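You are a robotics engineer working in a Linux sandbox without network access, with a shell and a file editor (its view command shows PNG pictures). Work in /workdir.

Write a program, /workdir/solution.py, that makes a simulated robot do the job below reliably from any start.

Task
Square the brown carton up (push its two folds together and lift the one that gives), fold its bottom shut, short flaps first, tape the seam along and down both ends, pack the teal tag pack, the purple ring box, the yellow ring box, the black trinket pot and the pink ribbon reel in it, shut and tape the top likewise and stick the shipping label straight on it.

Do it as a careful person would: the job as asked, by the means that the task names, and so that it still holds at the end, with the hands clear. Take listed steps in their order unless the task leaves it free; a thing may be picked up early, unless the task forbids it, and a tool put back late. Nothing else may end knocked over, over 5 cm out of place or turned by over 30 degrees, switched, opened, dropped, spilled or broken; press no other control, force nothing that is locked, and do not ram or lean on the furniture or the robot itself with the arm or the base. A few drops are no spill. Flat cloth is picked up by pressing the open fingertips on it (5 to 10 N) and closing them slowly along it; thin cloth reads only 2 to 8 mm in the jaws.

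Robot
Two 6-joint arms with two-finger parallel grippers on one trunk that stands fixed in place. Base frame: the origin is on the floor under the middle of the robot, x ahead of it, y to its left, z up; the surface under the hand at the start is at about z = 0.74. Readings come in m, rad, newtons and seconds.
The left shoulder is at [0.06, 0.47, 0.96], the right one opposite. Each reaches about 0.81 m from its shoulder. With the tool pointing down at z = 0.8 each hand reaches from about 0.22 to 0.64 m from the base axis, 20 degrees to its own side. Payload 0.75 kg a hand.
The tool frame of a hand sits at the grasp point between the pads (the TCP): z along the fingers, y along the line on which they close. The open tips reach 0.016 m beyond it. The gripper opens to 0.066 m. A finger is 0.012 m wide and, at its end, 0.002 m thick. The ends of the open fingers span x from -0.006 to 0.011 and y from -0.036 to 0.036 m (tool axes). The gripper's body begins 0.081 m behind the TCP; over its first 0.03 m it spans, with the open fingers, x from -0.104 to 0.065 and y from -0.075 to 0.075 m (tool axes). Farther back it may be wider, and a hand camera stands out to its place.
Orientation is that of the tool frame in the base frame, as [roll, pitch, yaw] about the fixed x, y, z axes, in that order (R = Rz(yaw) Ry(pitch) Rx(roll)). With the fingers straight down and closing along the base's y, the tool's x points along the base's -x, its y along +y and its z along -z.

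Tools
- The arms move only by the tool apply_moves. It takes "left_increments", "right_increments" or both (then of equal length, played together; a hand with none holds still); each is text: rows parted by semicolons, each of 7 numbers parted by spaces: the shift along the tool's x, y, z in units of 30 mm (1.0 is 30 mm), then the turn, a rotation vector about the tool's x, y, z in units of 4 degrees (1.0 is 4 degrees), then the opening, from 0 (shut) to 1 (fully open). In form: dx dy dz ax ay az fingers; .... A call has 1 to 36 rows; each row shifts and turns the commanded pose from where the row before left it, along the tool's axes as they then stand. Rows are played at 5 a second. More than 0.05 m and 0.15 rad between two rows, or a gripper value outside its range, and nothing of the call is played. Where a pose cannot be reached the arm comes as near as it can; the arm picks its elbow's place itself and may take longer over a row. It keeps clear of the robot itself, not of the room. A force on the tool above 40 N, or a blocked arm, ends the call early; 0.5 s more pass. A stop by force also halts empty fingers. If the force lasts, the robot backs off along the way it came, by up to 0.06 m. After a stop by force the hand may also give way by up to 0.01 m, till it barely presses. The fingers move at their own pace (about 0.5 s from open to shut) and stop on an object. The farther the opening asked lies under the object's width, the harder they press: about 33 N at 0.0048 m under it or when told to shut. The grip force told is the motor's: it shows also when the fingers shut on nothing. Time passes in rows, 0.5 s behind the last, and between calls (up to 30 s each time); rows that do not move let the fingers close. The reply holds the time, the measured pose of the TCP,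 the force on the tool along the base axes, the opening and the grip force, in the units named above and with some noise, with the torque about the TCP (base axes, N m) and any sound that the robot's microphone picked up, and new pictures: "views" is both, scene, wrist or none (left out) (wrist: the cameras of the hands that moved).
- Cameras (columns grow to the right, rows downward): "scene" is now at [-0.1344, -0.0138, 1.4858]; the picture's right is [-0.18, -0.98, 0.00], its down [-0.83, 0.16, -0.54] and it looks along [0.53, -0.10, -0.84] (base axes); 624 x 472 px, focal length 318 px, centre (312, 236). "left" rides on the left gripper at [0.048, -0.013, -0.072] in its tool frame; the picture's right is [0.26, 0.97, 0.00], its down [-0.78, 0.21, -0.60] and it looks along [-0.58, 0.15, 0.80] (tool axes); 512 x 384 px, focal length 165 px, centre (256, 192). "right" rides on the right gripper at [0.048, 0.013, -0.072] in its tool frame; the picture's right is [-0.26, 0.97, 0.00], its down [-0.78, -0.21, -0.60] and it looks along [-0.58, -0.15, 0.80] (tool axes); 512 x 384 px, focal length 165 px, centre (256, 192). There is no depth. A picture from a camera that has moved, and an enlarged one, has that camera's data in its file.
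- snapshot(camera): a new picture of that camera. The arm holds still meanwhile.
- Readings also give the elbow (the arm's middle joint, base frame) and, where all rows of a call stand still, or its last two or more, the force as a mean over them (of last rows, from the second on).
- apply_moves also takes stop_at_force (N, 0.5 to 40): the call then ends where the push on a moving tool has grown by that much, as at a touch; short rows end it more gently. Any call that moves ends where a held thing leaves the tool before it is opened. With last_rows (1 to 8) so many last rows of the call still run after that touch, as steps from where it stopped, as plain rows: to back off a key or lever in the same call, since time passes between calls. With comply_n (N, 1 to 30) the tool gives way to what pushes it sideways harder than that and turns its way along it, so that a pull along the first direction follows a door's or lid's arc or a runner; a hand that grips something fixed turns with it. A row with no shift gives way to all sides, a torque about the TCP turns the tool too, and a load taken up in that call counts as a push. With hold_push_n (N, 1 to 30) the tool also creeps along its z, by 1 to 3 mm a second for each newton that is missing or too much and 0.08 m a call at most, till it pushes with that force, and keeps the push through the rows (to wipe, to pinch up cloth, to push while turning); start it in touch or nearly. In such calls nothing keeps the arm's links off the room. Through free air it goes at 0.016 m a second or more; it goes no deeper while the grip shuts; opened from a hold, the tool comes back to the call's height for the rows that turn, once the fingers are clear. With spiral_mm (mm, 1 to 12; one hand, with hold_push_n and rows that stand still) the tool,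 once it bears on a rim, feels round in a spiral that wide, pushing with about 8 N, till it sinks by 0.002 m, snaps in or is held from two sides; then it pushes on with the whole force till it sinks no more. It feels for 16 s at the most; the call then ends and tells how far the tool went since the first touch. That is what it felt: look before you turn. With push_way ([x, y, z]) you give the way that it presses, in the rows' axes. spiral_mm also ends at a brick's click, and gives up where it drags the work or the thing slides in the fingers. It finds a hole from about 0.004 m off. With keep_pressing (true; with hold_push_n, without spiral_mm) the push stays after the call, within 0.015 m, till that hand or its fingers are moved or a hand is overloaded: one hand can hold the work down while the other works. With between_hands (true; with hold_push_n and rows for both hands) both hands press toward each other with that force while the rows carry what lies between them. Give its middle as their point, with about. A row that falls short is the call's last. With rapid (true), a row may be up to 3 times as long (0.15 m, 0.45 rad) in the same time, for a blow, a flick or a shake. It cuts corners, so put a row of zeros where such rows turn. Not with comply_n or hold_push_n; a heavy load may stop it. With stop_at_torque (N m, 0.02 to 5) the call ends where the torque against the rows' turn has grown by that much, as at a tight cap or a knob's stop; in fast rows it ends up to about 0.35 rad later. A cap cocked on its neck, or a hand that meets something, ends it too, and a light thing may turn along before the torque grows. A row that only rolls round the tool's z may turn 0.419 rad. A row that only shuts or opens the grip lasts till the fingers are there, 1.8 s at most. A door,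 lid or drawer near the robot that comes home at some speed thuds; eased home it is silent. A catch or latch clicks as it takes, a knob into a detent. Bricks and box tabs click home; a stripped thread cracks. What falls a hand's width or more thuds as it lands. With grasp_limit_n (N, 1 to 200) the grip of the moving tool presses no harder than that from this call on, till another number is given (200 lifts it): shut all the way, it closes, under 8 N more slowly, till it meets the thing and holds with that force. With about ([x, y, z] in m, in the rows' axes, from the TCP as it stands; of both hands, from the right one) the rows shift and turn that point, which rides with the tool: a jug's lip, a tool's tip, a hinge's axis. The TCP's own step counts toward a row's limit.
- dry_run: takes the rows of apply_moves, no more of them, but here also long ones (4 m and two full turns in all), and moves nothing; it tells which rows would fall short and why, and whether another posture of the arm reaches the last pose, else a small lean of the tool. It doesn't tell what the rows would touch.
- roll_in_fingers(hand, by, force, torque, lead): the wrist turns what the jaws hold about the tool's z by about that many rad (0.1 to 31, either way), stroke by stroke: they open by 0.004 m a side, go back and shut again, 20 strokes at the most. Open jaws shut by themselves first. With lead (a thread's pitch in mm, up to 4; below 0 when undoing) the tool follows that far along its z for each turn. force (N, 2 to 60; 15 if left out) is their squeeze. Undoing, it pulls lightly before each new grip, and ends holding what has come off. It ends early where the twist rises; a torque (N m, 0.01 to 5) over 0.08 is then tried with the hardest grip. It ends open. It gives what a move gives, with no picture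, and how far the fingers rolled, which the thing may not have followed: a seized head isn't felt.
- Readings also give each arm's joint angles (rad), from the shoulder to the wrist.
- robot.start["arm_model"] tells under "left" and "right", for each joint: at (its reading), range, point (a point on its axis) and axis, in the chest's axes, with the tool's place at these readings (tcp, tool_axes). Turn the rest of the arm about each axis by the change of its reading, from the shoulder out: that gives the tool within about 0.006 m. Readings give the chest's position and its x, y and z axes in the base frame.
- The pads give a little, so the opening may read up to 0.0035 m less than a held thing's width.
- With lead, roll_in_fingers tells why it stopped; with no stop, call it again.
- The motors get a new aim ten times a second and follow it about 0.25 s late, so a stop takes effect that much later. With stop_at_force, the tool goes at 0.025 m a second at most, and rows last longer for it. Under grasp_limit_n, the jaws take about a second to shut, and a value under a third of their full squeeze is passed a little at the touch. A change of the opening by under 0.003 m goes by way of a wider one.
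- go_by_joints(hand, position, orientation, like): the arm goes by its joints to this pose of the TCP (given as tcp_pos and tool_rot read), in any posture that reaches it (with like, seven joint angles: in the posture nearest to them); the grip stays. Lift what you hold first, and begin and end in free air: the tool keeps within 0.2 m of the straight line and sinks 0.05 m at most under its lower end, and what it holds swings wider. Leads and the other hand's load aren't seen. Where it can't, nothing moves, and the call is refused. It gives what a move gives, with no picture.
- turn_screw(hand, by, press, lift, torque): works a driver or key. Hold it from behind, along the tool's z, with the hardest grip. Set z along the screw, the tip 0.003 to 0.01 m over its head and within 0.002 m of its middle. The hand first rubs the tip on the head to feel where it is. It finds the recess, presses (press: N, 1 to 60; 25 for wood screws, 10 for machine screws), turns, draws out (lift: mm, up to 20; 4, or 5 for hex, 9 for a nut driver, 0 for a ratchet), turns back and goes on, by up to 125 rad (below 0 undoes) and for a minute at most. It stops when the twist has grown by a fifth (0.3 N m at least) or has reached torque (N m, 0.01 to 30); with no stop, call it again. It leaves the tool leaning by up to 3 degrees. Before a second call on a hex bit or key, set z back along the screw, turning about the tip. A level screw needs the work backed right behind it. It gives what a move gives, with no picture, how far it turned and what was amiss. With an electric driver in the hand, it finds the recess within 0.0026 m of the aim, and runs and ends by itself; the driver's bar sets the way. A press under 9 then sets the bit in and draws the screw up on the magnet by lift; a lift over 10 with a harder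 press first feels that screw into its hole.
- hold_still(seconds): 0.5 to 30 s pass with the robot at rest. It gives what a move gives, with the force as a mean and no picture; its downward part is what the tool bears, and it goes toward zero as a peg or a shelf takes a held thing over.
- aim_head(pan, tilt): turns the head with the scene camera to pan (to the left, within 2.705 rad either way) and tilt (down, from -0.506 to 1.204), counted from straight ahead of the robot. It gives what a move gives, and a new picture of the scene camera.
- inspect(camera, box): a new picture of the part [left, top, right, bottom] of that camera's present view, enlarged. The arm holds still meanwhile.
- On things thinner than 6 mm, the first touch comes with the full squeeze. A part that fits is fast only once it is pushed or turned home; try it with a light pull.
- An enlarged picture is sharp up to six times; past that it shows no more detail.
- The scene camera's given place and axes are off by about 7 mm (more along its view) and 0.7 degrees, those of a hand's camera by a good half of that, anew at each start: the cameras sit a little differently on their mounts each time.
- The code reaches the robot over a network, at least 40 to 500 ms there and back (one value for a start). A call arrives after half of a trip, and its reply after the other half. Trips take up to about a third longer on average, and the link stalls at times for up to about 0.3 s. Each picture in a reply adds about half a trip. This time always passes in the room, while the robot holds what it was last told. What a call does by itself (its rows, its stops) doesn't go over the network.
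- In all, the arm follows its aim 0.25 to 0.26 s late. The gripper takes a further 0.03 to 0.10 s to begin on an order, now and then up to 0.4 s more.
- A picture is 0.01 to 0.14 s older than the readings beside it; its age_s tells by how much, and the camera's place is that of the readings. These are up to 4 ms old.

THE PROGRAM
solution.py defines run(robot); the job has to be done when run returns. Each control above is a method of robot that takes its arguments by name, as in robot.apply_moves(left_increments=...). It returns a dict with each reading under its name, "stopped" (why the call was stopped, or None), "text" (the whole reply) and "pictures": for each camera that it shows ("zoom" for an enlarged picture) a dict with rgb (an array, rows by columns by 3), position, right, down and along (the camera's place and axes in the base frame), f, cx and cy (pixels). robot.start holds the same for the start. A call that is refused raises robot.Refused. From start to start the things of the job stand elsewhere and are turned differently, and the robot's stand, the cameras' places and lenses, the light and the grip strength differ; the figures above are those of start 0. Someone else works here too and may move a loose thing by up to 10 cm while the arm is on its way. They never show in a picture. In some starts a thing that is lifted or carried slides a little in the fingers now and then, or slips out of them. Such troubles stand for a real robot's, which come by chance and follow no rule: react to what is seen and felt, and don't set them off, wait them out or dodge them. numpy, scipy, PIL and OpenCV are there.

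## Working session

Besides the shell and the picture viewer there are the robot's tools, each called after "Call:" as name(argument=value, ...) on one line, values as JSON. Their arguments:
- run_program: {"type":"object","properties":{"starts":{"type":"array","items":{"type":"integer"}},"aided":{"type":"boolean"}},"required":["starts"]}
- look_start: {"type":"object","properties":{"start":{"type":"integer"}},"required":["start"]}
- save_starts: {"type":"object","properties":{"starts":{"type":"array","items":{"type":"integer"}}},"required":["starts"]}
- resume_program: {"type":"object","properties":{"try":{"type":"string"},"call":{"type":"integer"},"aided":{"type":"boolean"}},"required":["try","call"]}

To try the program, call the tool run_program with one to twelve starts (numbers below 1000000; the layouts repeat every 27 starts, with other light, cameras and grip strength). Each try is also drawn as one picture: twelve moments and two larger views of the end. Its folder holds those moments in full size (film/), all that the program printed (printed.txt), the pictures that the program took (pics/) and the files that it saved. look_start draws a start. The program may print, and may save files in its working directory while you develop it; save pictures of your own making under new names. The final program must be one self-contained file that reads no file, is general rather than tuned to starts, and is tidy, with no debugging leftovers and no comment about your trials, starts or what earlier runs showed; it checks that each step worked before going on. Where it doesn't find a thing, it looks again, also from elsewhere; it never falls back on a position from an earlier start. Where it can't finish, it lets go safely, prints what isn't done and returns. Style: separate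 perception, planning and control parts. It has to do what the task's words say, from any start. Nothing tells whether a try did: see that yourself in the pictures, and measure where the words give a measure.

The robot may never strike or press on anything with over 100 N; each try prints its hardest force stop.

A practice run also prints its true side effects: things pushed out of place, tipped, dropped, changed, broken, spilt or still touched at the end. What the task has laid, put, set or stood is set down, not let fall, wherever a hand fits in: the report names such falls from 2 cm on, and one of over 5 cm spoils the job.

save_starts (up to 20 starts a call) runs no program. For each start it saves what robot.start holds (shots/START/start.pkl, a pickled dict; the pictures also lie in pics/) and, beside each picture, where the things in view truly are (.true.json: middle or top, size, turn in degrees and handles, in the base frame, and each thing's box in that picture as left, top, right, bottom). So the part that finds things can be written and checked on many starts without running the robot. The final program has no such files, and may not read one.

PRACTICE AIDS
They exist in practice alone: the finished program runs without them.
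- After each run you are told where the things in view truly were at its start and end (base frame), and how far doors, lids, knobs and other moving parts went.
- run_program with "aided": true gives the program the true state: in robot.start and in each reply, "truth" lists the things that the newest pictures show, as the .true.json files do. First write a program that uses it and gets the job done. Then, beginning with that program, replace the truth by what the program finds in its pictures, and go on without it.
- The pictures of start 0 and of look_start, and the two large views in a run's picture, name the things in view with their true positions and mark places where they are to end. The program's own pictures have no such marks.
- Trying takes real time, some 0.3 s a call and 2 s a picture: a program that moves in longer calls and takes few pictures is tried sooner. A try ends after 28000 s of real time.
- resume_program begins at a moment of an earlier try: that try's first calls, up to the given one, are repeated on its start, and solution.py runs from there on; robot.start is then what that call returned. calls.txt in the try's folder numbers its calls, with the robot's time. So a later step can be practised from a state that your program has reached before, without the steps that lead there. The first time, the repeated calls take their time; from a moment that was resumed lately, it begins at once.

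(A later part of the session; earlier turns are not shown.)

```bash
cd /workdir && cat src/p_job.py | sed -n 420,860p
```

```text
        d.move(both(lambda hand: [push(hand, angle) for angle in (105, 85, 65, 45)]), speed=0.08)
        d.go(both(lambda hand: push(hand, 20, up=0.055)))
        self.carton = self.carton.but(near=62, far=62)
        self.clear_off()

    def fold(self):
        """Shut the short flaps, then the long ones, and leave the left hand holding them down."""
        d, carton, mouth = self.driver, self.carton, self.carton.mouth
        self.creased = False
        starts = both(lambda hand: min(55, getattr(carton, hand) - 12))
        outside = both(lambda hand: [long_flap_push(mouth, hand, starts[hand], 0.04, 0.09), long_flap_push(mouth, hand, starts[hand], 0.03)])

        def close(hand, force):
            d.move({hand: [long_flap_push(mouth, hand, angle) for angle in np.linspace(starts[hand], 82, 8)]}, speed=0.06)
            d.move({hand: long_flap_push(mouth, hand, 90)}, speed=0.06, push={hand: -force * Z})
            self.show('closed', [hand])  # DEV
            if d.arms[hand].lag > 0.015:
                raise Trouble('the %s flap does not go down' % hand)

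        if carton.left < 35:
            d.glide({'left': outside['left'], 'right': [wedge(mouth, 0.11), wedge(mouth, 0.06)]}, opening=OPEN)
            self.confirm_carton()
            d.go({'left': outside['left'][1], 'right': wedge(mouth, 0.035)})
            d.move({'right': (wedge(mouth, -0.003), 0.06)}, speed=0.04)
            for up, opening in ((-0.005, 0.06), (-0.016, 0.053), (-0.028, 0.047)):
                d.move({'right': (wedge(mouth, up), opening)}, speed=0.03, rest=1, push={'right': -8 * Z})
            self.show('wedged', ['right'])  # DEV
            close('left', 14)
            d.grip('right', 0.02)
            d.go({'right': wedge(mouth, 0.1)})
        else:
            d.glide({'left': outside['left']}, opening=OPEN)
            self.confirm_carton()
            close('left', 14)
        self.carton = carton.but(left=90, near=95, far=95)
        d.glide({'right': outside['right']}, opening=OPEN)
        d.go({'right': outside['right'][1]})
        close('right', 12)
        self.carton = self.carton.but(right=90)
        d.go({'left': [long_flap_push(mouth, 'left', 70), long_flap_push(mouth, 'left', 45), long_flap_push(mouth, 'left', 35, up=0.035),
                       long_flap_push(mouth, 'left', 35, up=0.035).shifted(-0.07 * X)]})
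        d.glide({'left': d.left.nearest(straddle(mouth, 0.07))})
        self.bear_down(straddle(mouth, 0))
        d.go({'right': long_flap_push(mouth, 'right', 90, 0.05, 0.06)})
        self.park(['right'])
        self.show('straddled', ['left'])  # DEV
        picture = self.eyes.zoom(mouth.p, 0.2)
        self.carton = carton_now(picture, self.carton.but(shear=90))
        self.told(self.carton, 0)  # DEV
        if d.left.lag > 0.012 or find_carton(picture, [self.carton], 0.005, 0.02)[0].right < 75:
            raise Trouble('the long flaps do not stay shut')

    def bear_down(self, pose):
        """Hold the carton down with the left hand."""
        self.driver.move({'left': pose}, speed=0.06)
        self.driver.move({'left': pose}, push={'left': -22 * Z})

    def take_gun(self):
        """Pick the gun up by its handle, loosely at first, so that it sinks against the hand and can slip no further."""
        d, model = self.driver, ARMS['right']
        for _ in range(4):
            self.gun = self.see(GUN, self.gun.p, 0.12, ['right'])
            q = gun_pick(self.gun)
            high = model.carried(q, vec(-0.02, 0, 0.13))
            d.glide({'right': [np.r_[high[:4], max(high[4], 0.3), high[5]], high, model.carried(q, vec(-0.01, 0, 0.05))]}, opening=OPEN)
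            now, quality = GUN.find(self.eyes.look('right'), self.gun.p, 0.12)
            if quality < 0.4 or now.gap(self.gun)[0] < 0.012 and now.gap(self.gun)[1] < rad(8):
                d.glide({'right': q}, speed=0.06)
                if 0.018 < d.grip('right', SHUT, grasp_limit_n=9) < 0.027:
                    break
                d.grip('right', OPEN, grasp_limit_n=200)
            self.clear_off(['right'])
        else:
            raise Trouble('the tape gun cannot be gripped')
        self.roller = Roller(d, self.eyes)
        d.glide({'right': [model.carried(q, up * Z) for up in (0.06, 0.12)]}, speed=0.05)
        d.grip('right', SHUT, grasp_limit_n=200)
        d.call('hold_still', seconds=1)
        self.roller.hold = self.roller.look()

    def put_gun_back(self, aside=0 * Z):
        d, model = self.driver, ARMS['right']
        if d.right.width > 0.015:
            self.gun, self.gun_aside = self.gun.shifted(aside - self.gun_aside), aside
            q = gun_pick(self.gun)
            if d.right.aim.gap(model.tool(q))[0] > 0.16:
                if self.carton.mouth.local(d.right.aim.at(self.roller.hold.p))[1] > -0.1:
                    self.roller.lift_off()
                self.clear_off(['left'])
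                d.glide({'right': [model.solve(self.roller.tool_for(gun_ready(self.carton.mouth))), model.carried(q, 0.17 * Z)]})
            d.glide({'right': model.carried(q, 0.1 * Z)})
            d.glide({'right': [model.carried(q, up * Z) for up in (0.05, 0.001)]}, speed=0.04)
            self.show('gun down', ['right'])  # DEV
            if d.right.pose.gap(model.tool(q))[0] > 0.025:
                raise Trouble('the tape gun does not go down on the table')
        self.roller = None
        d.right.carry()
        d.grip('right', 0.05, grasp_limit_n=200)
        self.clear_off()

    def tape(self):
        """Lay one strip up the far end, along the seam and down the near end, and cut it there.

        Tape is heard to rip off the roll as it's laid, but for a strip's beginning; where it isn't, the roller presses harder.
        """
        d, model, mouth = self.driver, ARMS['right'], self.carton.mouth
        self.take_gun()
        roller = self.roller
        d.glide({'right': [model.carried(gun_pick(self.gun), 0.17 * Z), model.solve(roller.tool_for(gun_ready(mouth)))]})
        self.mark('gun')  # DEV

        def fly(spots):
            for spot in spots:
                roller.roll(gun_pose(mouth, *spot))

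        def lay(spots, force, boosts=(1, 1.15, 1.3)):
            for spot in spots:
                any(roller.press(gun_pose(mouth, *spot), boost * mouth.R @ force) for boost in boosts)

        beyond = gun_pose(mouth, 0.145, 0.025, 20)
        d.go({'right': [roller.tool_for(gun) for gun in (beyond.shifted(vec(0, -0.1, 0.01)), beyond, gun_pose(mouth, 0.14, -0.02, 12))]})
        fly([(0.138, -0.044, 5), (0.128, *UP_FAR_END[0][1:])])
        lay(UP_FAR_END[:1], -5.5 * X, [1])
        lay(UP_FAR_END[1:], -6 * X)
        mouth = mouth.shifted(roller.depth)
        fly(ROUND_FAR_CORNER)
        lay(ALONG_SEAM[:2], -6.5 * Z)
        d.go({'left': [straddle(mouth, 0.05), straddle(mouth, 0.07).shifted(vec(-0.03, 0.12, 0))]})
        self.park(['left'])
        lay(ALONG_SEAM[2:5], -6.5 * Z)
        d.glide({'left': [top_pin(mouth, 0.12).shifted(0.15 * Y), top_pin(mouth, 0.07).shifted(0.05 * Y)]})
        d.go({'left': top_pin(mouth, 0.02)})
        self.bear_down(top_pin(mouth, 0))
        lay(ALONG_SEAM[5:], -6.5 * Z)
        self.mark('edge')  # DEV
        fly(ROUND_NEAR_CORNER)
        lay(DOWN_NEAR_END, 6 * X)
        x, z, _ = DOWN_NEAR_END[-1]
        any('snap' in roller.roll(gun_pose(mouth, x, z, lean), mouth.R @ (4 * X)) for lean in (47, 41, 36, 32))
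        roller.roll(gun_pose(mouth, x - 0.02, z, 45))
        d.go({'right': roller.tool_for(gun_pose(mouth, -0.165, -0.02, 52))}, speed=0.05)
        self.put_gun_back()
        self.carton = self.carton.but(left=90, right=90)

    def is_taped(self):
        """Look for the tape on the seam and the near end, and with the right hand's camera on the far end."""
        mouth = self.carton.mouth
        picture = self.eyes.zoom(mouth.at(0, 0, -0.02), 0.13)
        shares = {name: tape_share(picture, mouth, name) for name in ('seam', 'near end')}
        self.driver.glide({'right': [far_end_view(mouth).shifted(vec(-0.04, -0.06, 0.08)), far_end_view(mouth)]}, opening=OPEN)
        shares['far end'] = tape_share(self.eyes.look('right'), mouth, 'far end')
        self.clear_off(['right'])
        print('  shares', shares)  # DEV
        bare = [name for name, share in shares.items() if share < 0.85]
        if bare:
            print('The tape has gaps on the %s.' % ' and the '.join(bare))
        return not bare

    # ---- Turning the carton over and packing it ----

    def turn_over(self):
        shut = self.carton.but(left=90, near=90, right=90, far=90)
        stances = [shut.but(stance='upended'), shut.but(stance='on end'), Carton('upright', shut.x, shut.y, shut.yaw)]
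        carton = self.see_carton(*(other for other in stances if other.stance != shut.stance))
        if carton.stance == 'upright':
            return True
        if carton.stance == 'upended':
            self.carry(stances[1], 0 * Z, -50, 60, 0.06)
        else:
            self.carry(stances[2], vec(-0.025, 0, 0.03), -65, 52, 0.03)
        return False

    def carry(self, goal, spot, pitch, lean, lift):
        """Clasp the carton at a spot off its middle and set it on the closing place, pitched away to its next stance if the goal has that."""
        d, goal = self.driver, goal.at(self.places.closing[goal.stance])
        start, end = (Pose(carton.walls.p, carton.place.R) for carton in (self.carton, goal))
        swing = 0 if goal.stance == self.carton.stance else 90

        def hands(frame, share, gap=0.0):
            return both(lambda hand: clasp(frame @ Pose(turn(Y, rad(share * swing)) @ spot), hand, pitch + share * swing, gap, lean))

        def aloft(share):
            between = start.toward(end, share)
            return hands(Pose((*between.p[:2], start.p[2] + lift), between.R), share)

        beside = hands(start, 0, 0.04)
        way = both(lambda hand: [aloft(share)[hand] for share in np.linspace(0, 1, 7)])
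        d.glide(both(lambda hand: [ARMS[hand].start_for([beside[hand].shifted(up * (Z + 0.5 * SIDE[hand] * Y)), *way[hand]]) for up in (0.1, 0)]),
                opening=OPEN)
        self.confirm_carton()
        press = both(lambda hand: -7 * SIDE[hand] * start.R[:, 1])
        d.go(hands(start, 0, 0.012))
        d.move(hands(start, 0), speed=0.04)
        d.move(hands(start, 0), push=press, rest=1)
        d.move(aloft(0), push=press, speed=0.08)
        d.move(way, push=press)
        self.carton = goal
        d.move(hands(end.shifted(0.002 * Z), 1), push=press, speed=0.06, rest=1)
        d.go(hands(end, 1, 0.03), speed=0.08)
        d.go({hand: pose.shifted(0.12 * Z) for hand, pose in hands(end, 1, 0.05).items()})
        self.clear_off()

    def open_top(self):
        carton = self.see_carton()
        if max(carton.near, carton.far) > -15 and carton.is_at(self.closing, 0.025, 8):
            self.spread_short_flaps()
        elif max(carton.near, carton.far) > -15:
            self.pinch()
            self.set_down(self.closing, 0.006)
        elif max(carton.left, carton.right) > -38:
            self.pinch()
            self.splay(self.places.packing, left=106)
        else:
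            return True
        return False

    def spread_short_flaps(self):
        d, mouth = self.driver, self.carton.mouth.shifted(-0.002 * Z)

        def push(hand, angle, out=0.0, up=0.0):
            return short_flap_push(mouth, hand, angle, -1, 24, out, up)

        d.glide(both(lambda hand: push(hand, 0, -0.017, 0.065)), opening=SHUT)
        self.confirm_carton()
        d.go(both(lambda hand: push(hand, 0, -0.017)))
        d.move(both(lambda hand: [push(hand, angle) for angle in (0, -20, -40, -60, -75)]), speed=0.08, rest=5)
        d.move(both(lambda hand: [push(hand, angle) for angle in (-55, -35, -15)]), speed=0.08)
        d.go(both(lambda hand: push(hand, 0, up=0.075)))
        self.carton = self.carton.but(near=-28, far=-32)
        self.clear_off()

    def pack(self, good):
        """The right hand packs; what it cannot take from where it stands, the left hand sets before it."""
        frame = self.see_good(good)
        carton = self.see_carton()
        if not carton.is_at(self.places.packing, 0.03, 10):
            self.pinch()
            self.set_down(self.places.packing, 0.006)
            return False
        lean = math.copysign(15, SLOTS[good.name][1])
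        pick = best_pick('right', good, frame, {lean: way_into(carton, good, lean)}, self.obstacles(good))
        if pick:
            return self.put_in(good, *pick)
        if not self.move_good(good, self.places.relays) and not self.make_room(good):
            raise Trouble('no hand can get at the %s' % good.name)
        return False

    def see_good(self, good):
        self.goods[good.name] = self.see(good, self.goods[good.name].p, 0.13)
        return self.goods[good.name]

    def others(self, good):
        return [other for other in GOODS if other is not good and other.name in self.goods]

    def obstacles(self, good):
        return sum((other.body.placed(self.goods[other.name]) for other in self.others(good)),
                   BASE_PLATE + FEEDER.placed(self.label) + self.carton.figure)

    def make_room(self, good):
        """Set one of the good's nearest neighbours on a spare spot. Says whether that was done."""
        frame = self.goods[good.name]
        for other in sorted(self.others(good), key=lambda other: self.see_good(other).gap(frame)[0])[:2]:
            obstacles = self.obstacles(other)
            spots = [spot for spot in self.places.spare if spot.gap(frame)[0] > 0.1]
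            if self.move_good(other, sorted(spots, key=lambda spot: -obstacles.distance(other.body.placed(spot).lines[:, 0]))):
                return True
        return False

    def move_good(self, good, spots):
        """With the left hand, set the good on the first of the spots that is free. Says whether that was done."""
        d, frame, obstacles = self.driver, self.goods[good.name], self.obstacles(good)
        for spot in spots:
            ways = ways_down(good, spot, obstacles) if spot.gap(frame)[0] > 0.02 else {}
            pick = best_pick('left', good, frame, ways, obstacles)
            if pick:
                grip, way = pick
                self.take('left', good, grip, way)
                d.go({'left': way[:2]})
                self.check_grip()
                d.move({'left': way[2]}, speed=0.05)
                self.let_go(spot, OPEN)
                d.go({'left': way[0]})
                self.clear_off(['left'])
                return True
        return False

    def take(self, hand, good, grip, then):
        """Grip the good, after a last look from just over it, and draw it up."""
        d, model, frame = self.driver, ARMS[hand], self.goods[good.name]
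        q = model.start_for([over(grip, 0.09), grip, *then])
        d.glide({hand: [model.carried(q, 0.08 * Z), q]}, opening=good.opening)
        d.go({hand: over(grip, 0.05)})
        seen_twice = self.doubted is not None and self.doubted.gap(frame)[0] < 0.005
        if not good.is_at(self.eyes.look(hand), frame, 0.012, 0.3 if seen_twice else good.plain_fit):
            self.doubted = frame
            raise Trouble('the %s is no longer where it was seen' % good.name)
        d.go({hand: grip}, speed=0.06)
        d.grip(hand, SHUT)
        self.held = hand, good, grip
        self.check_grip()
        d.go({hand: over(grip, 0.09)})
        self.check_grip()

    def is_gripped(self):
        hand, good, _ = self.held
        return -0.007 < self.driver.arms[hand].width - good.width < 0.003

    def check_grip(self):
        if not self.is_gripped():
            raise Trouble('the %s is not in the fingers' % self.held[1].name)

    def let_go(self, frame, opening):
        hand, good, _ = self.held
        self.goods[good.name], self.held = frame, None
        self.driver.grip(hand, opening)

    def put_good_back(self):
        """Set the held good down where it was taken; if it has slipped out, it's to be looked for under the hand."""
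        d, (hand, good, grip) = self.driver, self.held
        arm = d.arms[hand]
        print('  BACK', hand, good.name, arm.width, arm.pose, T(good.name))  # DEV
        if arm.width < 0.01:
            return self.let_go(level(*arm.pose.p[:2], 0), good.opening)
        if np.linalg.norm((arm.aim.p - grip.p)[:2]) > 0.03:
            d.go({hand: arm.aim.shifted(max(0, (0.95 if hand == 'right' else 0.86) - arm.aim.p[2]) * Z)})
            d.glide({hand: arm.nearest(over(grip, 0.09))})
        d.move({hand: grip}, speed=0.06)
        self.let_go(self.goods[good.name], OPEN)

    def put_in(self, good, grip, way):
        d, model = self.driver, ARMS['right']
        self.take('right', good, grip, [])
        d.glide({'right': [model.carried(d.right.posture, (way[0].p[2] - d.right.aim.p[2]) * Z), model.start_for(way)]})
        d.go({'right': way[1]})
        self.check_grip()
        d.move({'right': way[2:]}, speed=0.05)
        self.show('set', ['right'])  # DEV
        slot = self.carton.place @ Pose((*SLOTS[good.name][:2], 0.008))
        self.let_go(slot, d.right.width + 0.009)
        d.go({'right': way[1]})
        inside = good.is_at(self.eyes.look('right'), slot, 0.025, 0.28)
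        d.go({'right': way[0]})
        self.park(['right'])
        if not inside:
            raise Trouble('the %s is not seen in the carton' % good.name)
        del self.goods[good.name]
        return True

    # ---- The label ----

    def stick_label(self):
        carton = self.see_carton()
        goal = carton.mouth @ LABEL_SPOT
        label, quality = LABEL.find(self.eyes.zoom(goal.p, 0.15), goal.p, 0.05, lambda point: goal.p[2])
        if quality > 0.4 and self.pressed:
            askew = abs(deg(wrap(label.yaw - goal.yaw, math.pi)))
            print('The label lies %.0f degrees askew, %.0f mm from its spot.' % (askew, 1000 * label.gap(goal)[0]))
            return askew < 8
        if quality > 0.4:
            self.press_label(Pose(label.p, goal.R))
        elif not carton.is_at(self.closing, 0.04, 15):
            self.carry(carton, 0 * Z, -10, 60, 0.02)
        else:
            self.take_label()
            self.lay_label()
        return False

    def take_label(self):
        """Pinch the end that stands out from the feeder and draw the label off."""
        d = self.driver
        label = self.label = self.see(LABEL, self.label.p, 0.12)
        grip = label_nip(label)
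        course = [*(grip.backed(0.07).shifted(up * Z) for up in (0.1, 0.03)), grip, label_held(self.carton.mouth @ LABEL_SPOT, 0)]
        d.glide({'left': ARMS['left'].chain(course)[:2]}, opening=0.024)
        d.go({'left': grip.backed(0.055).shifted(-0.01 * Z)})
        now, quality = LABEL.find(self.eyes.zoom(label.p, 0.1), label.p, 0.02, lambda point: label.p[2])
        if quality < 0.3 or now.gap(label)[0] > 0.012:
            raise Trouble('the label is no longer where it was seen')
        d.go({'left': grip.backed(0.03).shifted(-0.008 * Z)}, speed=0.06)
        d.go({'left': grip}, speed=0.04)
        self.show('at label', ['left'])  # DEV
        d.move({'left': [(label_nip(label, 0, 0.002), 0.01), (label_held(label, 0), SHUT)]}, speed=0.03, rest=3)
        self.show('pinched', ['left']); print('  ', T('shipping label'))  # DEV
        d.go({'left': [label_nip(label, 0.02, 0.018), label_nip(label, 0.04, 0.07), label_nip(label, 0.1, 0.12)]}, speed=0.05)
        if LABEL.find(self.eyes.zoom(label.p, 0.1), label.p, 0.02, lambda point: label.p[2])[1] > 0.5:
            raise Trouble('the label is still on the feeder')

    def lay_label(self):
        """Lay the label down from its far edge on, and draw the fingers from under it while the other hand holds it."""
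        d, goal = self.driver, self.carton.mouth @ LABEL_SPOT
        d.go({'left': label_held(goal, 36, up=0.05)})
        d.glide({'right': label_press(goal, 0.05, 0.13).shifted(-0.06 * Y)}, opening=0.04)
        self.confirm_carton()
        self.snap('hanging')  # DEV
        d.go({'left': label_held(goal, 36, up=0.012)}, speed=0.06)
        d.move({'left': [label_held(goal, droop, 37 - droop / 2) for droop in (34, 26, 18, 10, 2)]}, speed=0.03, rest=1)
        self.snap('laid')  # DEV
        d.go({'right': label_press(goal, 0.035, 0.02)})
        d.move({'right': label_press(goal, 0.035)}, speed=0.04)
        d.move({'right': label_press(goal, 0.035)}, push={'right': -8 * Z}, rest=2)
        opened = d.left.aim.shifted(0.006 * d.left.aim.R[:, 1])
        d.move({'left': (opened, 0.012)}, speed=0.02, rest=2)
        self.snap('opened')  # DEV
        d.go({'left': [opened.shifted(goal.R @ vec(-back, 0, up)) for back, up in ((0.024, 0.002), (0.04, 0.025), (0.05, 0.06))]}, speed=0.04)
        self.snap('withdrawn')  # DEV
        self.clear_off(['left'])
        self.press_label(goal)

    def press_label(self, label):
        """Dab the label down all over; rubbing would drag the carton along."""
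        d = self.driver
        if not d.right.push.any():
            d.glide({'right': [label_press(label, 0.046, up) for up in (0.12, 0.05)]})
        for opening, along in ((0.02, np.linspace(0.046, -0.046, 5)), (0.054, np.linspace(-0.046, 0.046, 5))):
            for x in along:
                d.go({'right': [d.right.aim.shifted(0.012 * Z), (label_press(label, x, 0.012), opening)]}, rest=1)
                d.move({'right': label_press(label, x)}, speed=0.04)
                d.move({'right': label_press(label, x)}, push={'right': -8 * Z}, rest=1)
            self.snap('pressed')  # DEV
        d.go({'right': d.right.aim.shifted(0.02 * Z)})
        self.pressed = True
        self.clear_off()


def run(robot):
    job = Job(robot)
    steps = job.steps()
    for k, (name, step, rounds) in enumerate(steps):
        if not job.persist(step, rounds):
            print('Not done: %s.' % '; '.join(name for name, _, _ in steps[k:]))
            break
    else:
        print('The carton is packed, taped and labelled.')
    job.withdraw()
```

```bash
cd /workdir && cat src/b_control.py src/n_gun.py
```

```text
# ======================================================================================
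# Control: absolute moves on top of the robot's incremental rows
# ======================================================================================

OPEN, SHUT = 0.066, 0.0


class Arm:
    """One arm's state: where it is meant to be and what its motors were last told."""

    PLAY = vec(0.005, 0.011, 0.0085, 0.004, 0.0035, 0.006)  # how far each joint trails, by friction
    STIFFNESS = vec(80, 250, 250, 50, 80, 30)  # N m / rad
    PUSH_STEP = 4.0  # N a row

    def __init__(self, hand, reading):
        self.hand, self.model = hand, ARMS[hand]
        self.offsets = np.zeros(6)  # true joint angles less their readings
        self.lead = np.zeros(6)
        self.push = np.zeros(3)  # the force that the tool is to exert
        self.strain = np.zeros(6)  # what the joints are told beyond their place for that force
        self.opening = OPEN
        self.carry()
        self.read(reading)
        self.anchor(1.0, self.joints)

    def carry(self, weight=0.0, centre=(0, 0, 0), contact=(0, 0, 0)):
        """Tell what is held: its weight, and where it has its centre and touches the work (tool frame)."""
        self.weight, self.centre, self.contact = weight, centre, contact

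    def read(self, reading):
        self.read_joints = self.model.from_reading(reading[self.hand + '_joint angles'])
        self.width = reading[self.hand + '_gripper_width']
        self.force = np.array(reading[self.hand + '_ft_force'])  # DEV

    @property
    def joints(self):
        return self.read_joints + self.offsets

    @property
    def pose(self):
        return self.model.tool(self.joints)

    @property
    def aim(self):
        return self.model.tool(self.posture)

    @property
    def lag(self):
        """How far the tool stands from where it is meant to be."""
        return self.pose.gap(self.aim)[0]

    def nearest(self, pose):
        """The posture for the pose that the joints have the shortest way to, or None."""
        return min((q for q in self.model.postures(pose) if self.model.margin(q) > 0),
                   key=lambda q: np.abs(q - self.posture).sum(), default=None)

    def anchor(self, share, posture=None):
        """Take it that the present command stands for a posture this much nearer to the measured one."""
        posture = self.posture if posture is None else posture
        self.posture = self.model.solve(self.model.tool(posture).toward(self.pose, share), self.joints)
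        if self.posture is None:
            self.posture = self.joints
        self.command = self.model.tool(self.told(self.posture))

    def told(self, posture):
        """The joint angles that the motors have to be told for a posture."""
        return posture - self.offsets + self.lead + self.strain

    def halt(self):
        """Take it that the motors are told to stay where they are, as after a stop."""
        self.lead, self.strain, self.push = np.zeros(6), np.zeros(6), np.zeros(3)
        self.anchor(1.0)

    def set_offsets(self, offsets):
        self.posture, self.offsets = self.posture + offsets - self.offsets, offsets

    def plan(self, poses):
        """The postures along the poses; raises where one is out of reach.

        Where the wrist comes nearly straight, the joints go evenly from the posture before to the one after.
        """
        postures, skipped = [self.posture], 0
        for k, pose in enumerate(poses):
            last = postures[-1]
            q = self.model.solve(pose, last)
            if q is not None and abs(q[4]) < self.model.STRAIGHT and k < len(poses) - 1:
                skipped += 1
                continue
            if q is None or self.model.margin(q) < min(0, self.model.margin(self.posture)):
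                raise Trouble('the %s hand cannot reach %s' % (self.hand, pose))
            postures += [last + (q - last) * (i + 1) / (skipped + 1) for i in range(skipped + 1)]
            skipped = 0
        return postures[1:]

    def route(self, points):
        """The legs (see ArmModel.legs) through poses or postures; raises where one is out of reach."""
        legs = [(self.posture, False)]
        for goal in self.model.chain(points) if isinstance(points[0], Pose) else points:
            if goal is None or self.model.margin(goal) < min(0, self.model.margin(self.posture)):
                raise Trouble('the %s hand cannot reach %s' % (self.hand, points[-1]))
            legs += self.model.legs(legs[-1][0], goal)
        return legs[1:]

    def row(self, posture, opening, push):
        """The increment that takes the arm to the posture, each joint led by its play."""
        self.lead = np.clip(self.lead + 8 * (posture - self.posture), -self.PLAY, self.PLAY)
        change = push - self.push
        self.push = self.push + change * min(1.0, self.PUSH_STEP / max(np.linalg.norm(change), 1e-9))
        self.strain = sum(self.model.torques(posture, force, point) / self.STIFFNESS
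                          for force, point in ((self.push, self.contact), (self.weight * Z, self.centre)))
        step = self.command.inv() @ self.model.tool(self.told(posture))
        shift, angle = Pose().gap(step)
        step = Pose().toward(step, 1 / max(1, shift / 0.049, angle / 0.147))
        self.posture, self.command, self.opening = posture, self.command @ step, opening
        values = [*(step.p / 0.03), *(rotvec(step.R) / rad(4)), np.clip(opening / OPEN, 0, 1)]
        return ' '.join('%.4f' % v for v in values)


class Driver:
    """Plays paths of true, absolute tool poses with one or both arms. A move that is stopped raises Trouble."""

    ROW_TIME, MAX_ROWS = 0.2, 36
    ASTRAY = 0.07  # m; no contact holds a hand that far from its aim

    def __init__(self, robot):
        self.robot = robot
        self.arms = {hand: Arm(hand, robot.start) for hand in HANDS}
        self.left, self.right = self.arms['left'], self.arms['right']
        self.heard = ''  # the sounds of the last move
        self.reading = robot.start  # DEV

    def call(self, name, **arguments):
        try:
            reply = getattr(self.robot, name)(**arguments)
        except self.robot.Refused as refusal:
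            raise Trouble('%s was refused: %s' % (name, refusal))
        if 'left_joint angles' in reply:
            self.reading = reply  # DEV
            for arm in self.arms.values():
                arm.read(reply)
        return reply

    def play(self, paths, free=(), **options):
        """Play {hand: [(posture, opening, push), ...]}, one a row.

        The hands in `free` touch nothing at the end, so their miss there corrects later commands.
        """
        easing = max((math.ceil(np.linalg.norm(self.arms[hand].push) / Arm.PUSH_STEP) for hand in free), default=0)
        paths = {hand: [(self.arms[hand].posture, self.arms[hand].opening, path[0][2])] * easing + path
                 for hand, path in paths.items()}
        count = max(max(len(path), math.ceil(np.linalg.norm(path[-1][2] - self.arms[hand].push) / Arm.PUSH_STEP))
                    for hand, path in paths.items())
        self.heard = ''
        for first in range(0, count, self.MAX_ROWS):
            rows = range(first, min(count, first + self.MAX_ROWS))
            texts = {hand + '_increments': '; '.join(self.arms[hand].row(*path[min(k, len(path) - 1)]) for k in rows)
                     for hand, path in paths.items()}
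            reply = self.call('apply_moves', views='none', **texts, **options)
            self.heard += ''.join(line for line in reply['text'].splitlines() if line.startswith('heard'))
            astray = 'out of reach' in reply['text'] or any(self.arms[hand].lag > self.ASTRAY for hand in paths)
            if astray or reply['stopped']: print('  ASTRAY #%d' % DEV['n'], rows, {h: (self.arms[h].posture.round(2), self.arms[h].joints.round(2), self.arms[h].pose.p.round(3), self.arms[h].force) for h in paths}, [l for l in reply['text'].splitlines() if 'reach' in l], [f.name + str(f.lineno) for f in __import__('traceback').extract_stack()[-5:-1]])  # DEV
            if reply['stopped'] or astray:
                for hand in paths:
                    self.arms[hand].halt()
                raise Trouble('a move ended early: %s' % (reply['stopped'] or 'the arm did not follow'))
        for hand in free:
            arm = self.arms[hand]
            if arm.lag > 0.018: print('  MISS', hand, round(arm.lag, 3), arm.aim.p, arm.pose.p)  # DEV
            arm.anchor(0.6 if arm.lag < 0.02 else 1.0)

    def move(self, goals, speed=0.12, spin=0.55, rest=0, push=None, **options):
        """Move the hands in step along straight legs: {hand: pose or [pose or (pose, opening), ...]}."""
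        legs = {}
        for hand, points in goals.items():
            opening, legs[hand] = self.arms[hand].opening, []
            for point in points if isinstance(points, list) else [points]:
                pose, opening = point if isinstance(point, tuple) else (point, opening)
                legs[hand].append((pose, opening))
        steps = {hand: [] for hand in goals}
        last = {hand: self.arms[hand].aim for hand in goals}
        for k in range(max(len(leg) for leg in legs.values())):
            now = {hand: leg[min(k, len(leg) - 1)] for hand, leg in legs.items()}
            gaps = [last[hand].gap(pose) for hand, (pose, _) in now.items()]
            rows = max(1, *(math.ceil(max(d / speed, a / spin) / self.ROW_TIME - 1e-6) for d, a in gaps))
            for hand, (pose, opening) in now.items():
                steps[hand] += [(last[hand].toward(pose, (i + 1) / rows), opening) for i in range(rows)]
                last[hand] = pose
        paths = {}
        for hand, path in steps.items():
            poses, openings = zip(*path, *[path[-1]] * rest)
            force = (push or {}).get(hand, np.zeros(3))
            paths[hand] = [(q, opening, force) for q, opening in zip(self.arms[hand].plan(poses), openings)]
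        self.play(paths, **options)

    def go(self, goals, **options):
        """Like move, for paths that end in free air."""
        self.move(goals, free=tuple(goals), **options)

    def grip(self, hand, width, **options):
        arm = self.arms[hand]
        self.play({hand: [(arm.posture, width, arm.push)]}, **options)
        return arm.width

    def glide(self, goals, speed=0.17, spin=0.55, opening=None):
        """Go through free air along straight lines in joint space: {hand: pose, posture or a list of them}."""
        routes = {hand: self.arms[hand].route(points if isinstance(points, list) else [points]) for hand, points in goals.items()}
        while any(routes.values()):
            paths = {}
            for hand, route in routes.items():
                arm = self.arms[hand]
                if route and route[0][1]:
                    self.swing(hand, route.pop(0)[0])
                width = arm.opening if opening is None else opening[hand] if isinstance(opening, dict) else opening
                q = arm.posture
                while route and not route[0][1]:
                    stop = route.pop(0)[0]
                    fine = [arm.model.tool(q + (stop - q) * s) for s in np.linspace(0, 1, 21)]
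                    seconds = 20 * max(max(d / speed, a / spin) for d, a in map(Pose.gap, fine, fine[1:]))
                    rows = max(1, math.ceil(max(seconds, np.abs(stop - q).max() / (2 * spin)) / self.ROW_TIME))
                    paths.setdefault(hand, []).extend((q + (stop - q) * (i + 1) / rows, width, np.zeros(3)) for i in range(rows))
                    q = stop
            self.play(paths, free=tuple(paths))

    def swing(self, hand, posture):
        """Go to a posture by the robot's own joint move, which unlike rows can take the wrist through the straight."""
        arm = self.arms[hand]
        joints = arm.told(posture)
        pose = arm.model.tool(joints)
        reply = self.call('go_by_joints', hand=hand, position=pose.p.tolist(), like=arm.model.to_reading(joints),
                          orientation=Rotation.from_matrix(pose.R).as_euler('xyz').tolist())
        if reply['stopped']:
            arm.halt()
            raise Trouble('a move ended early: %s' % reply['stopped'])
        arm.anchor(1.0)
class Roller:
    """Guides the roller of the tape gun in the right hand.

    Pressed, the gun gives in the fingers and the arm trails, so the hand's camera checks on it after every move.
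    """

    def __init__(self, driver, eyes):
        self.driver, self.eyes, self.arm = driver, eyes, driver.right
        self.hold = GUN_HELD  # the gun's frame in the tool's, when it touches nothing
        self.give = np.zeros(3)  # how far the pressed roller has given way from there
        self.trim = np.zeros(3)  # how far the arm trails its aim at the roller
        self.depth = np.zeros(3)  # how far the face that it presses on lies from where it's expected
        self.arm.carry(GUN_WEIGHT, self.hold.at(GUN_CENTRE), self.hold.p)

    def look(self):
        """The gun's frame in the tool's."""
        for _ in range(2):
            seen, quality = gun_in_hand(self.eyes.look('right'), self.arm.pose)
            self.quality = quality  # DEV
            if quality > 0.42 and 0.018 < self.arm.width < 0.028:
                return seen
        raise Trouble('the tape gun does not sit right in the hand')

    def tool_for(self, gun):
        return gun.shifted(self.trim + self.depth) @ self.hold.shifted(self.give).inv()

    def roll(self, gun, force=0 * Z):
        """Take the gun to a pose, pressing its roller on with the force. Returns the sounds that it made."""
        self.give, self.depth = self.give * force.any(), self.depth * force.any()
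        self.driver.move({'right': self.tool_for(gun)}, speed=0.04, push={'right': force})
        seen = self.look()
        miss = self.arm.aim.at(seen.p) - self.arm.pose.at(seen.p) - self.trim
        if force.any():
            way = unit(force)
            self.give = seen.p - self.hold.p
            self.depth = way * np.clip((self.arm.pose.at(seen.p) - gun.p) @ way, -0.008, 0.008)
            miss -= way * (miss @ way)
        else:
            self.hold = seen
        self.trim = np.clip(self.trim + 0.7 * miss, -0.015, 0.015)
        self.told_roll(gun, force, seen)  # DEV
        return self.driver.heard

    def press(self, gun, force):
        """Press until tape is heard to come off the roll, which is returned, or until the gun gives no further."""
        for _ in range(4):
            given = self.give
            if 'rip' in self.roll(gun, force):
                return True
            if np.linalg.norm(self.give - given) < 0.003:
                break
        return False

    def lift_off(self):
        """Draw the gun off what it presses on, and out to the right."""
        away = -0.015 * unit(self.arm.push) if self.arm.push.any() else 0 * Z
        free = self.arm.aim.shifted(self.arm.aim.R @ self.give + away)
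        self.give, self.depth = np.zeros((2, 3))
        self.driver.go({'right': [free, free.shifted(-0.14 * Y)]}, speed=0.05)
```

```bash
cd /workdir && cat src/m_plan.py
```

```text
# ======================================================================================
# Planning: where the hands have to be (angles in degrees)
# ======================================================================================

SIDE = {'left': 1, 'right': -1}
TIP = 0.016  # from the TCP to the finger tips
MIRROR = {'right': vec(1, 1, 1, 1, 1, 1), 'left': vec(-1, 1, 1, -1, 1, -1)}
PARKED = vec(-0.25, -0.70, 2.25, 0, 1.5, -0.25)
SURVEY = [vec(0.70, 0.30, 1.55, 0.0, 1.05, 0.15), vec(0.90, 0.35, 1.60, -0.83, 1.40, -0.05),
          vec(1.28, 0.08, 1.95, -0.80, 1.35, 0.72), vec(1.33, -0.10, 2.10, -0.90, 1.12, 2.30),
          vec(0.55, -0.22, 2.36, -0.80, 0.45, 0.90), vec(-0.07, -0.62, 2.44, 0.78, 1.10, -0.30)]


def leaning(lean, toward, roll):
    """Tool axes with the fingers leaning from straight down toward a bearing; unrolled, they close in that plane."""
    way = heading(rad(toward))
    fingers = way * sin(lean) - Z * cos(lean)
    return tool_axes(fingers, turn(fingers, rad(roll)) @ (way * cos(lean) + Z * sin(lean)))


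def tip_at(point, axes, x=0.0025, y=0.0):
    """The tool pose that puts the spot (x, y) of the finger tips at the point."""
    return Pose(point - axes @ vec(x, y, TIP), axes)


def lowest_at(point, axes, opening=SHUT):
    """The tool pose that puts the lowest edge of the finger tips at the point."""
    return Pose(point - axes @ lowest_spot(axes, opening), axes)


def lowest_spot(axes, opening=SHUT):
    corners = np.array([(x, side * (opening / 2 + 0.002), TIP) for x in (-0.006, 0.008) for side in (-1, 1)])
    heights = corners @ axes[2]
    return corners[heights < heights.min() + 0.001].mean(0)


class Places:
    """Where the work is done: clear of the board on the left, yet in reach of the left hand."""

    def __init__(self, board):
        edge = min(board.at(BOARD_HALF * (a, b, 0))[1] for a in (-1, 1) for b in (-1, 1))
        self.flat = level(0.445, min(-0.06, edge - 0.145), rad(-90))
        self.slide = vec(np.clip(edge - 0.035, -0.05, 0), min(0, edge - 0.205 - self.flat.p[1]), 0)  # gives the left hand room to lean over
        self.closing = {stance: level(x, min(-0.10, edge - 0.097), 0) for stance, x in (('upended', 0.365), ('on end', 0.375), ('upright', 0.385))}
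        self.shearing = self.closing['upended'].shifted(0.045 * X)
        self.relays = [level(x, min(-0.02, edge - 0.05), 0) for x in (0.32, 0.39)]
        self.spare = [level(*board.at(x, y, 0)[:2], 0, TABLE + BOARD_HEIGHT) for x in (-0.06, 0, 0.06) for y in (-0.085, -0.03, 0.03, 0.085)]
        self.packing = level(0.365, self.relays[0].p[1] - 0.237, 0)

    def is_laid_out(self, sheet):
        """Whether the lying carton has its middle and its right fold at the work place."""
        return all(np.linalg.norm(sheet.at(x * X) - self.flat.at(x * X)) < reach for x, reach in ((0, 0.02), (0.26, 0.025)))

    def gun_shift(self, gun):
        """How far the tape gun has to be moved to let the right hand work at the right fold."""
        fold = self.flat.at(0.3, -0.015, 0)
        return next((-aside * Y for aside in (0, 0.03) if np.linalg.norm(gun.p - aside * Y - fold) > 0.105), -0.05 * Y)


# ---- The lying carton. `sheet` is its place: x toward the right fold, y toward the top flaps. ----

DRAG_SPOTS = {'left': vec(-0.06, 0, 0.0085), 'right': vec(0.11, 0, 0.012)}  # on its upper face


def drag_pose(sheet, hand, lean, up=0.0):
    return lowest_at(sheet.at(DRAG_SPOTS[hand]) + up * Z, leaning(lean, -60 * SIDE[hand], -90 * (hand == 'left')))


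def drag_leans(start, goal):
    """For each hand that can drag the carton from the start to the goal, the least lean with which it can."""
    leans = {}
    for hand, options in (('left', (28, 36, 44)), ('right', (15, 25, 35))):
        for lean in reversed(options):
            if ARMS[hand].reaches([drag_pose(sheet, hand, lean, up) for sheet in (start, goal) for up in (0.12, 0)]):
                leans[hand] = lean
    return leans


def wall_pin(sheet, x, up):
    """The left hand on the upper left wall."""
    return sheet @ lowest_at(vec(x, 0.008, 0.009 + up), leaning(48, 25, -90), 0.04)


def flap_scoop(sheet, radius, angle=0, up=0.0, x=0.015):
    """The right hand's lower finger under the upper left flap, on an arc about its crease."""
    return sheet @ tip_at(vec(x, -0.045 - radius * cos(angle), 0.006 + radius * sin(angle) + up), leaning(45, 102, 0), y=-OPEN / 2)


def flap_pin(sheet, y, up):
    """The left hand on the lower flap, under the bent one."""
    return sheet @ lowest_at(vec(-0.04, y, 0.003 + up), leaning(40, 60, -90))


def fold_scoop(sheet, radius, angle=0, up=0.0, lean=None):
    """The right hand's lower finger under the right fold, on an arc about the crease that it hinges on."""
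    axes = leaning(min(55, 32 + angle / 2) if lean is None else lean, 180, 0)
    return sheet @ tip_at(vec(0.11 + radius * cos(angle), -0.04, 0.003 + radius * sin(angle) + up), axes, y=-OPEN / 2)


def left_fold_push(sheet, shear, gap=0.0, up=0.0):
    """The left hand's shut fingers against the left fold, leaning away as the wall comes up."""
    share = np.interp(shear, (30, 60), (0, 1))
    return sheet @ lowest_at(vec(-0.112 - gap, -0.015, 0.002 + up), turn(X, rad(12 - 10 * share)) @ leaning(14 + 21 * share, 0, -90))


def right_fold_push(sheet, shear, gap=0.0):
    """The right hand's fingers against the right fold, reaching a little below it."""
    axes = leaning(max(0, 10 - shear / 6), 180, 90)
    fold = vec(0.113 + 2 * HALF_WIDTH * cos(shear) + gap, -0.015, 0.005 + 2 * HALF_WIDTH * sin(shear))
    return sheet @ Pose(fold - axes @ vec(0.0144, 0, -0.002), axes)


def tipped(carton, tilt):
    """The mouth of the lying carton when it's tilted up about its far edge."""
    return carton.mouth.turned(carton.place.R[:, 0], -rad(tilt), carton.place.at(0, 0.12, 0))


def raising(carton, place):
    """The mouth's frames on the way from lying to hanging 0.03 m over the place."""
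    frames, start = [], carton.walls.p
    for share in np.linspace(0.2, 1, 5):
        mouth = tipped(carton, 15 + 75 * share).turned(Z, wrap(place.yaw - carton.walls.yaw) * math.sin(1.2 * share) / math.sin(1.2))
        middle = start + (place.p - start) * vec(share, share ** 3, 0) - 0.02 * math.sin(math.pi * share) * Y
        frames.append(mouth.shifted((middle - mouth.at(-MOUTH.p)) * (1, 1, 0) + min(0.03, 0.05 * share) * Z))
    return frames


# ---- The standing carton. `mouth` is its frame amid the upper creases. ----

def flap_grip(carton, hand, splay, lean=None):
    """The hand pinching its side's long flap, which is splayed outward; the fingers lean as much or as given."""
    side = SIDE[hand]
    slant, along = (0, 0) if hand == 'right' else (0, -0.04) if carton.stance == 'upright' else (18, -0.02)
    flap, back = (vec(0, side * sin(angle), cos(angle)) for angle in (splay, splay if lean is None else lean))
    crease = side * (HALF_WIDTH * heading(rad(carton.shear)) + CARD / 2 * Y) + along * X
    return carton.mouth @ Pose(crease + 0.046 * flap, tool_axes(X * sin(slant) - back * cos(slant), np.cross(back, X)))


def short_flap_push(mouth, hand, angle, face, lean, out=0.0, up=0.0):
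    """Shut finger tips on the near (left hand) or the far short flap; face is 1 for its outside, -1 for its inside."""
    end = -SIDE[hand]
    past = np.interp(angle, (20, 60, 90), (0.017, 0.003, 0.001)) if face > 0 else 0  # so that the finger's side meets the flap's middle
    spot = vec(end * (0.111 + out - 0.055 * sin(angle) + face * 0.005 * cos(angle)), end * past,
               up + 0.055 * cos(angle) + face * 0.005 * sin(angle))
    return mouth @ tip_at(spot, tool_axes(vec(0, end * sin(lean), -cos(lean)), -end * X), x=0.001)


def long_flap_push(mouth, hand, angle, out=0.0, up=0.0):
    """Open finger tips on the outside of the hand's long flap."""
    side = SIDE[hand]
    spot = vec(0, side * (0.0755 + out - 0.058 * sin(angle) + 0.004 * cos(angle)), up + 0.058 * cos(angle) + 0.004 * sin(angle))
    return mouth @ tip_at(spot, leaning(np.interp(angle, (55, 90), (70, 52)), -90 * side, -90), x=0.004)


def wedge(mouth, up):
    """The right hand between the edges of the short flaps, in the half that the left flap doesn't cover."""
    return mouth @ tip_at(vec(0, -0.035, up), leaning(10, 90, 90))


def straddle(mouth, up):
    """The left hand with a finger on each long flap, near the robot's end."""
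    return mouth @ lowest_at(vec(-0.075, 0, 0.005 + up), leaning(45, -45, -90), OPEN)


def top_pin(mouth, up):
    """The left hand on the left flap, beside the tape."""
    return mouth @ lowest_at(vec(0.05, 0.045, 0.004 + up), leaning(58, -90, -90), OPEN)


def far_end_view(mouth):
    """The right hand behind the carton, its camera facing the far end."""
    return mouth @ Pose((0.17, -0.05, 0.035), leaning(20, 45, 180))


def clasp(middle, hand, pitch, gap=0.0, lean=60):
    """Open finger tips on a long wall, turned about the line through both hands."""
    side = SIDE[hand]
    return middle @ tip_at(side * (0.0785 + gap) * Y, leaning(lean, -90 * side, -90), x=0.008).turned(Y, rad(pitch), 0 * Z)


# ---- The tape gun ----

GUN_WEIGHT, GUN_CENTRE = 5.0, vec(-0.125, 0.045, 0)


def gun_pick(gun):
    """The right arm's posture for gripping the lying gun's handle, with the big camera over the handle's end."""
    model = ARMS['right']
    options = [(min(model.margin(q), 0.5) - 0.002 * slope + 0.05 * (q[4] > 0), q) for slope in range(52, 72)
               for q in model.postures(gun @ GUN_LYING @ Pose((-0.188, 0.033, 0.003), tool_axes(vec(cos(slope), 0, -sin(slope)), -Y)))
               if model.margin(q) > 0]
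    if not options:
        raise Trouble('the tape gun is out of reach')
    return max(options, key=lambda option: option[0])[1]


def gun_pose(mouth, x, z, lean):
    """The gun over the seam with its roller at (x, z), its handle leaning from upright toward the robot."""
    forward, axis = vec(sin(lean), 0, -cos(lean)), -Y
    return mouth @ Pose((x, 0, z), np.column_stack([forward, np.cross(axis, forward), axis]))


def gun_ready(mouth):
    """Where the gun waits, over and to the right of the carton."""
    return gun_pose(mouth, 0.08, 0.06, 20).shifted(-0.17 * Y)


# A strip's course, as (x, z, lean): the roller presses at each spot on a face, and goes round the corners in the air.
UP_FAR_END = [(0.1245, z, 3) for z in (-0.048, -0.03, -0.012)]
ROUND_FAR_CORNER = [(0.129, -0.006, 10), (0.128, 0.024, 17), (0.101, 0.023, 17)]
ALONG_SEAM = [(x, 0.0155, np.interp(x, (-0.105, -0.02, 0.04, 0.1), (50, 32, 21, 16)))
              for x in (0.102, 0.064, 0.026, -0.012, -0.05, -0.076, -0.1)]
ROUND_NEAR_CORNER = [(-0.11, 0.022, 51), (-0.134, 0.016, 54), (-0.13, -0.011, 56)]
DOWN_NEAR_END = [(-0.1245, z, 56) for z in (-0.012, -0.03, -0.048)]


# ---- The goods ----

# In the carton: x, y, and the tilt toward the end wall that keeps the gripper's body inside.
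SLOTS = {'teal tag pack': (0.0, 0.027, 0), 'purple ring box': (-0.058, 0.038, 9), 'yellow ring box': (-0.054, -0.041, 6),
         'black trinket pot': (0.058, 0.038, 9), 'pink ribbon reel': (0.042, -0.042, 4)}
BASE_PLATE = Figure.block(vec(-0.3, -1, 0.5), vec(0.178, 1, 0.833))


def hand_outline(opening):
    """Points on the fingers, the rail and the two cameras, in the tool's frame."""
    fingers = [(x * (0.008 + 0.021 * t), side * (opening / 2 + thick * (0.002 + 0.024 * t)), TIP - 0.068 * t)
               for t in np.linspace(0, 1, 8) for x in (-1, 0, 1) for side in (-1, 1) for thick in (0, 1)]
    blocks = (((-0.025, 0.025), (-0.076, 0.076), (-0.1, -0.075)), ((-0.12, -0.07), (-0.021, 0.021), (-0.135, -0.093)),
              ((0.04, 0.062), (-0.022, 0.022), (-0.097, -0.072)))
    lattices = [np.meshgrid(*(np.linspace(low, high, 2 + int((high - low) / 0.014)) for low, high in block)) for block in blocks]
    return np.concatenate([fingers, *(np.stack(lattice, -1).reshape(-1, 3) for lattice in lattices)])


def nip(frame, good, lean):
    """The hand on a good, leaning toward the frame's y, with the big camera on the upper side."""
    height = max(good.height - 0.016, 0.008 + 0.008 * sin(abs(lean)))
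    return frame @ tip_at(height * Z, leaning(abs(lean), math.copysign(90, lean), -90), x=0.001)


def over(grip, distance):
    """Where the hand comes from for a grip: from straight above, or along its fingers if they lean much."""
    return grip.backed(distance) if grip.R[2, 2] > -cos(20) else grip.shifted(distance * Z)


def best_pick(hand, good, frame, ways, obstacles):
    """The roomiest grip on the good from which the hand can go on by one of {lean: poses}: (grip, poses), or None."""
    outline, options = hand_outline(good.opening), []
    for lean, way in ways.items():
        for angle in good.turns if ARMS[hand].reaches(way) else []:
            grip = nip(frame.turned(Z, rad(angle)), good, lean)
            poses = [over(grip, distance) for distance in (0.09, 0.06, 0.04, 0.02, 0)]
            points = np.concatenate([pose.at(outline) for pose in poses])
            room = min(obstacles.distance(points), points[:, 2].min() - TABLE + 0.005) if ARMS[hand].reaches(poses) else 0
            if room > 0.003:
                options.append((min(room, 0.014) - 0.0001 * abs(lean) - 0.002 * grip.gap(way[-1])[1], grip, way))
    return max(options, key=lambda option: option[0])[1:] if options else None


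def ways_down(good, spot, obstacles):
    """For each lean with which the left hand has room to set the good on the spot, its poses on the way down."""
    if obstacles.distance(good.body.placed(spot).lines[:, 0]) < 0.015:
        return {}
    ways = {lean: [over(nip(spot, good, lean), distance) for distance in (0.09, 0.02, 0)] for lean in (-17, -25, -38, -50)}
    return {lean: way for lean, way in ways.items() if obstacles.distance(way[-1].at(hand_outline(OPEN))) > 0.003}


def way_into(carton, good, lean):
    """The right hand's poses from over the carton down to the good's slot in it."""
    x, y, tilt = SLOTS[good.name]
    slot = carton.place @ Pose((x, y, 0.011 + 0.025 * sin(tilt)), turn(Y, -np.sign(x) * rad(tilt)))
    rise = carton.place.R @ vec(-0.2 * np.sign(x), -0.08 * np.sign(y), 1)
    return [nip(slot, good, lean).shifted(up * rise) for up in (0.18, 0.06, 0.03, 0)]


# ---- The label. Its frame is amid its face, with x along it; it bends at each third of its length. ----

LABEL_SPOT = Pose((0, 0.028, CARD))  # from the mouth
LABEL_BITE = 0.013


def label_nip(label, back=0.0, up=0.0, tilt=20):
    """The left hand's fingers over and under the label's near edge, coming from the left."""
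    axes = leaning(90 - tilt, 0, 0)
    return label @ tip_at(vec(LABEL_BITE - LABEL_LENGTH / 2 - back, 0, up), turn(axes[:, 1], -rad(38)) @ axes, x=0.001)


def label_held(label, droop, tilt=20, up=0.0):
    """The left hand holding the label so that its far edge is in place and its free part slopes down to that."""
    free, held = 2 * LABEL_LENGTH / 3, LABEL_LENGTH / 3 - LABEL_BITE
    return label_nip(label, free * (cos(droop) - 1) + held * (cos(tilt) - 1), free * sin(droop) + held * sin(tilt) + up, tilt)


def label_press(label, x, up=0.0):
    """The right hand's finger tips side by side across the label."""
    return label @ lowest_at(vec(x, 0, up), leaning(12, 0, -90))
```

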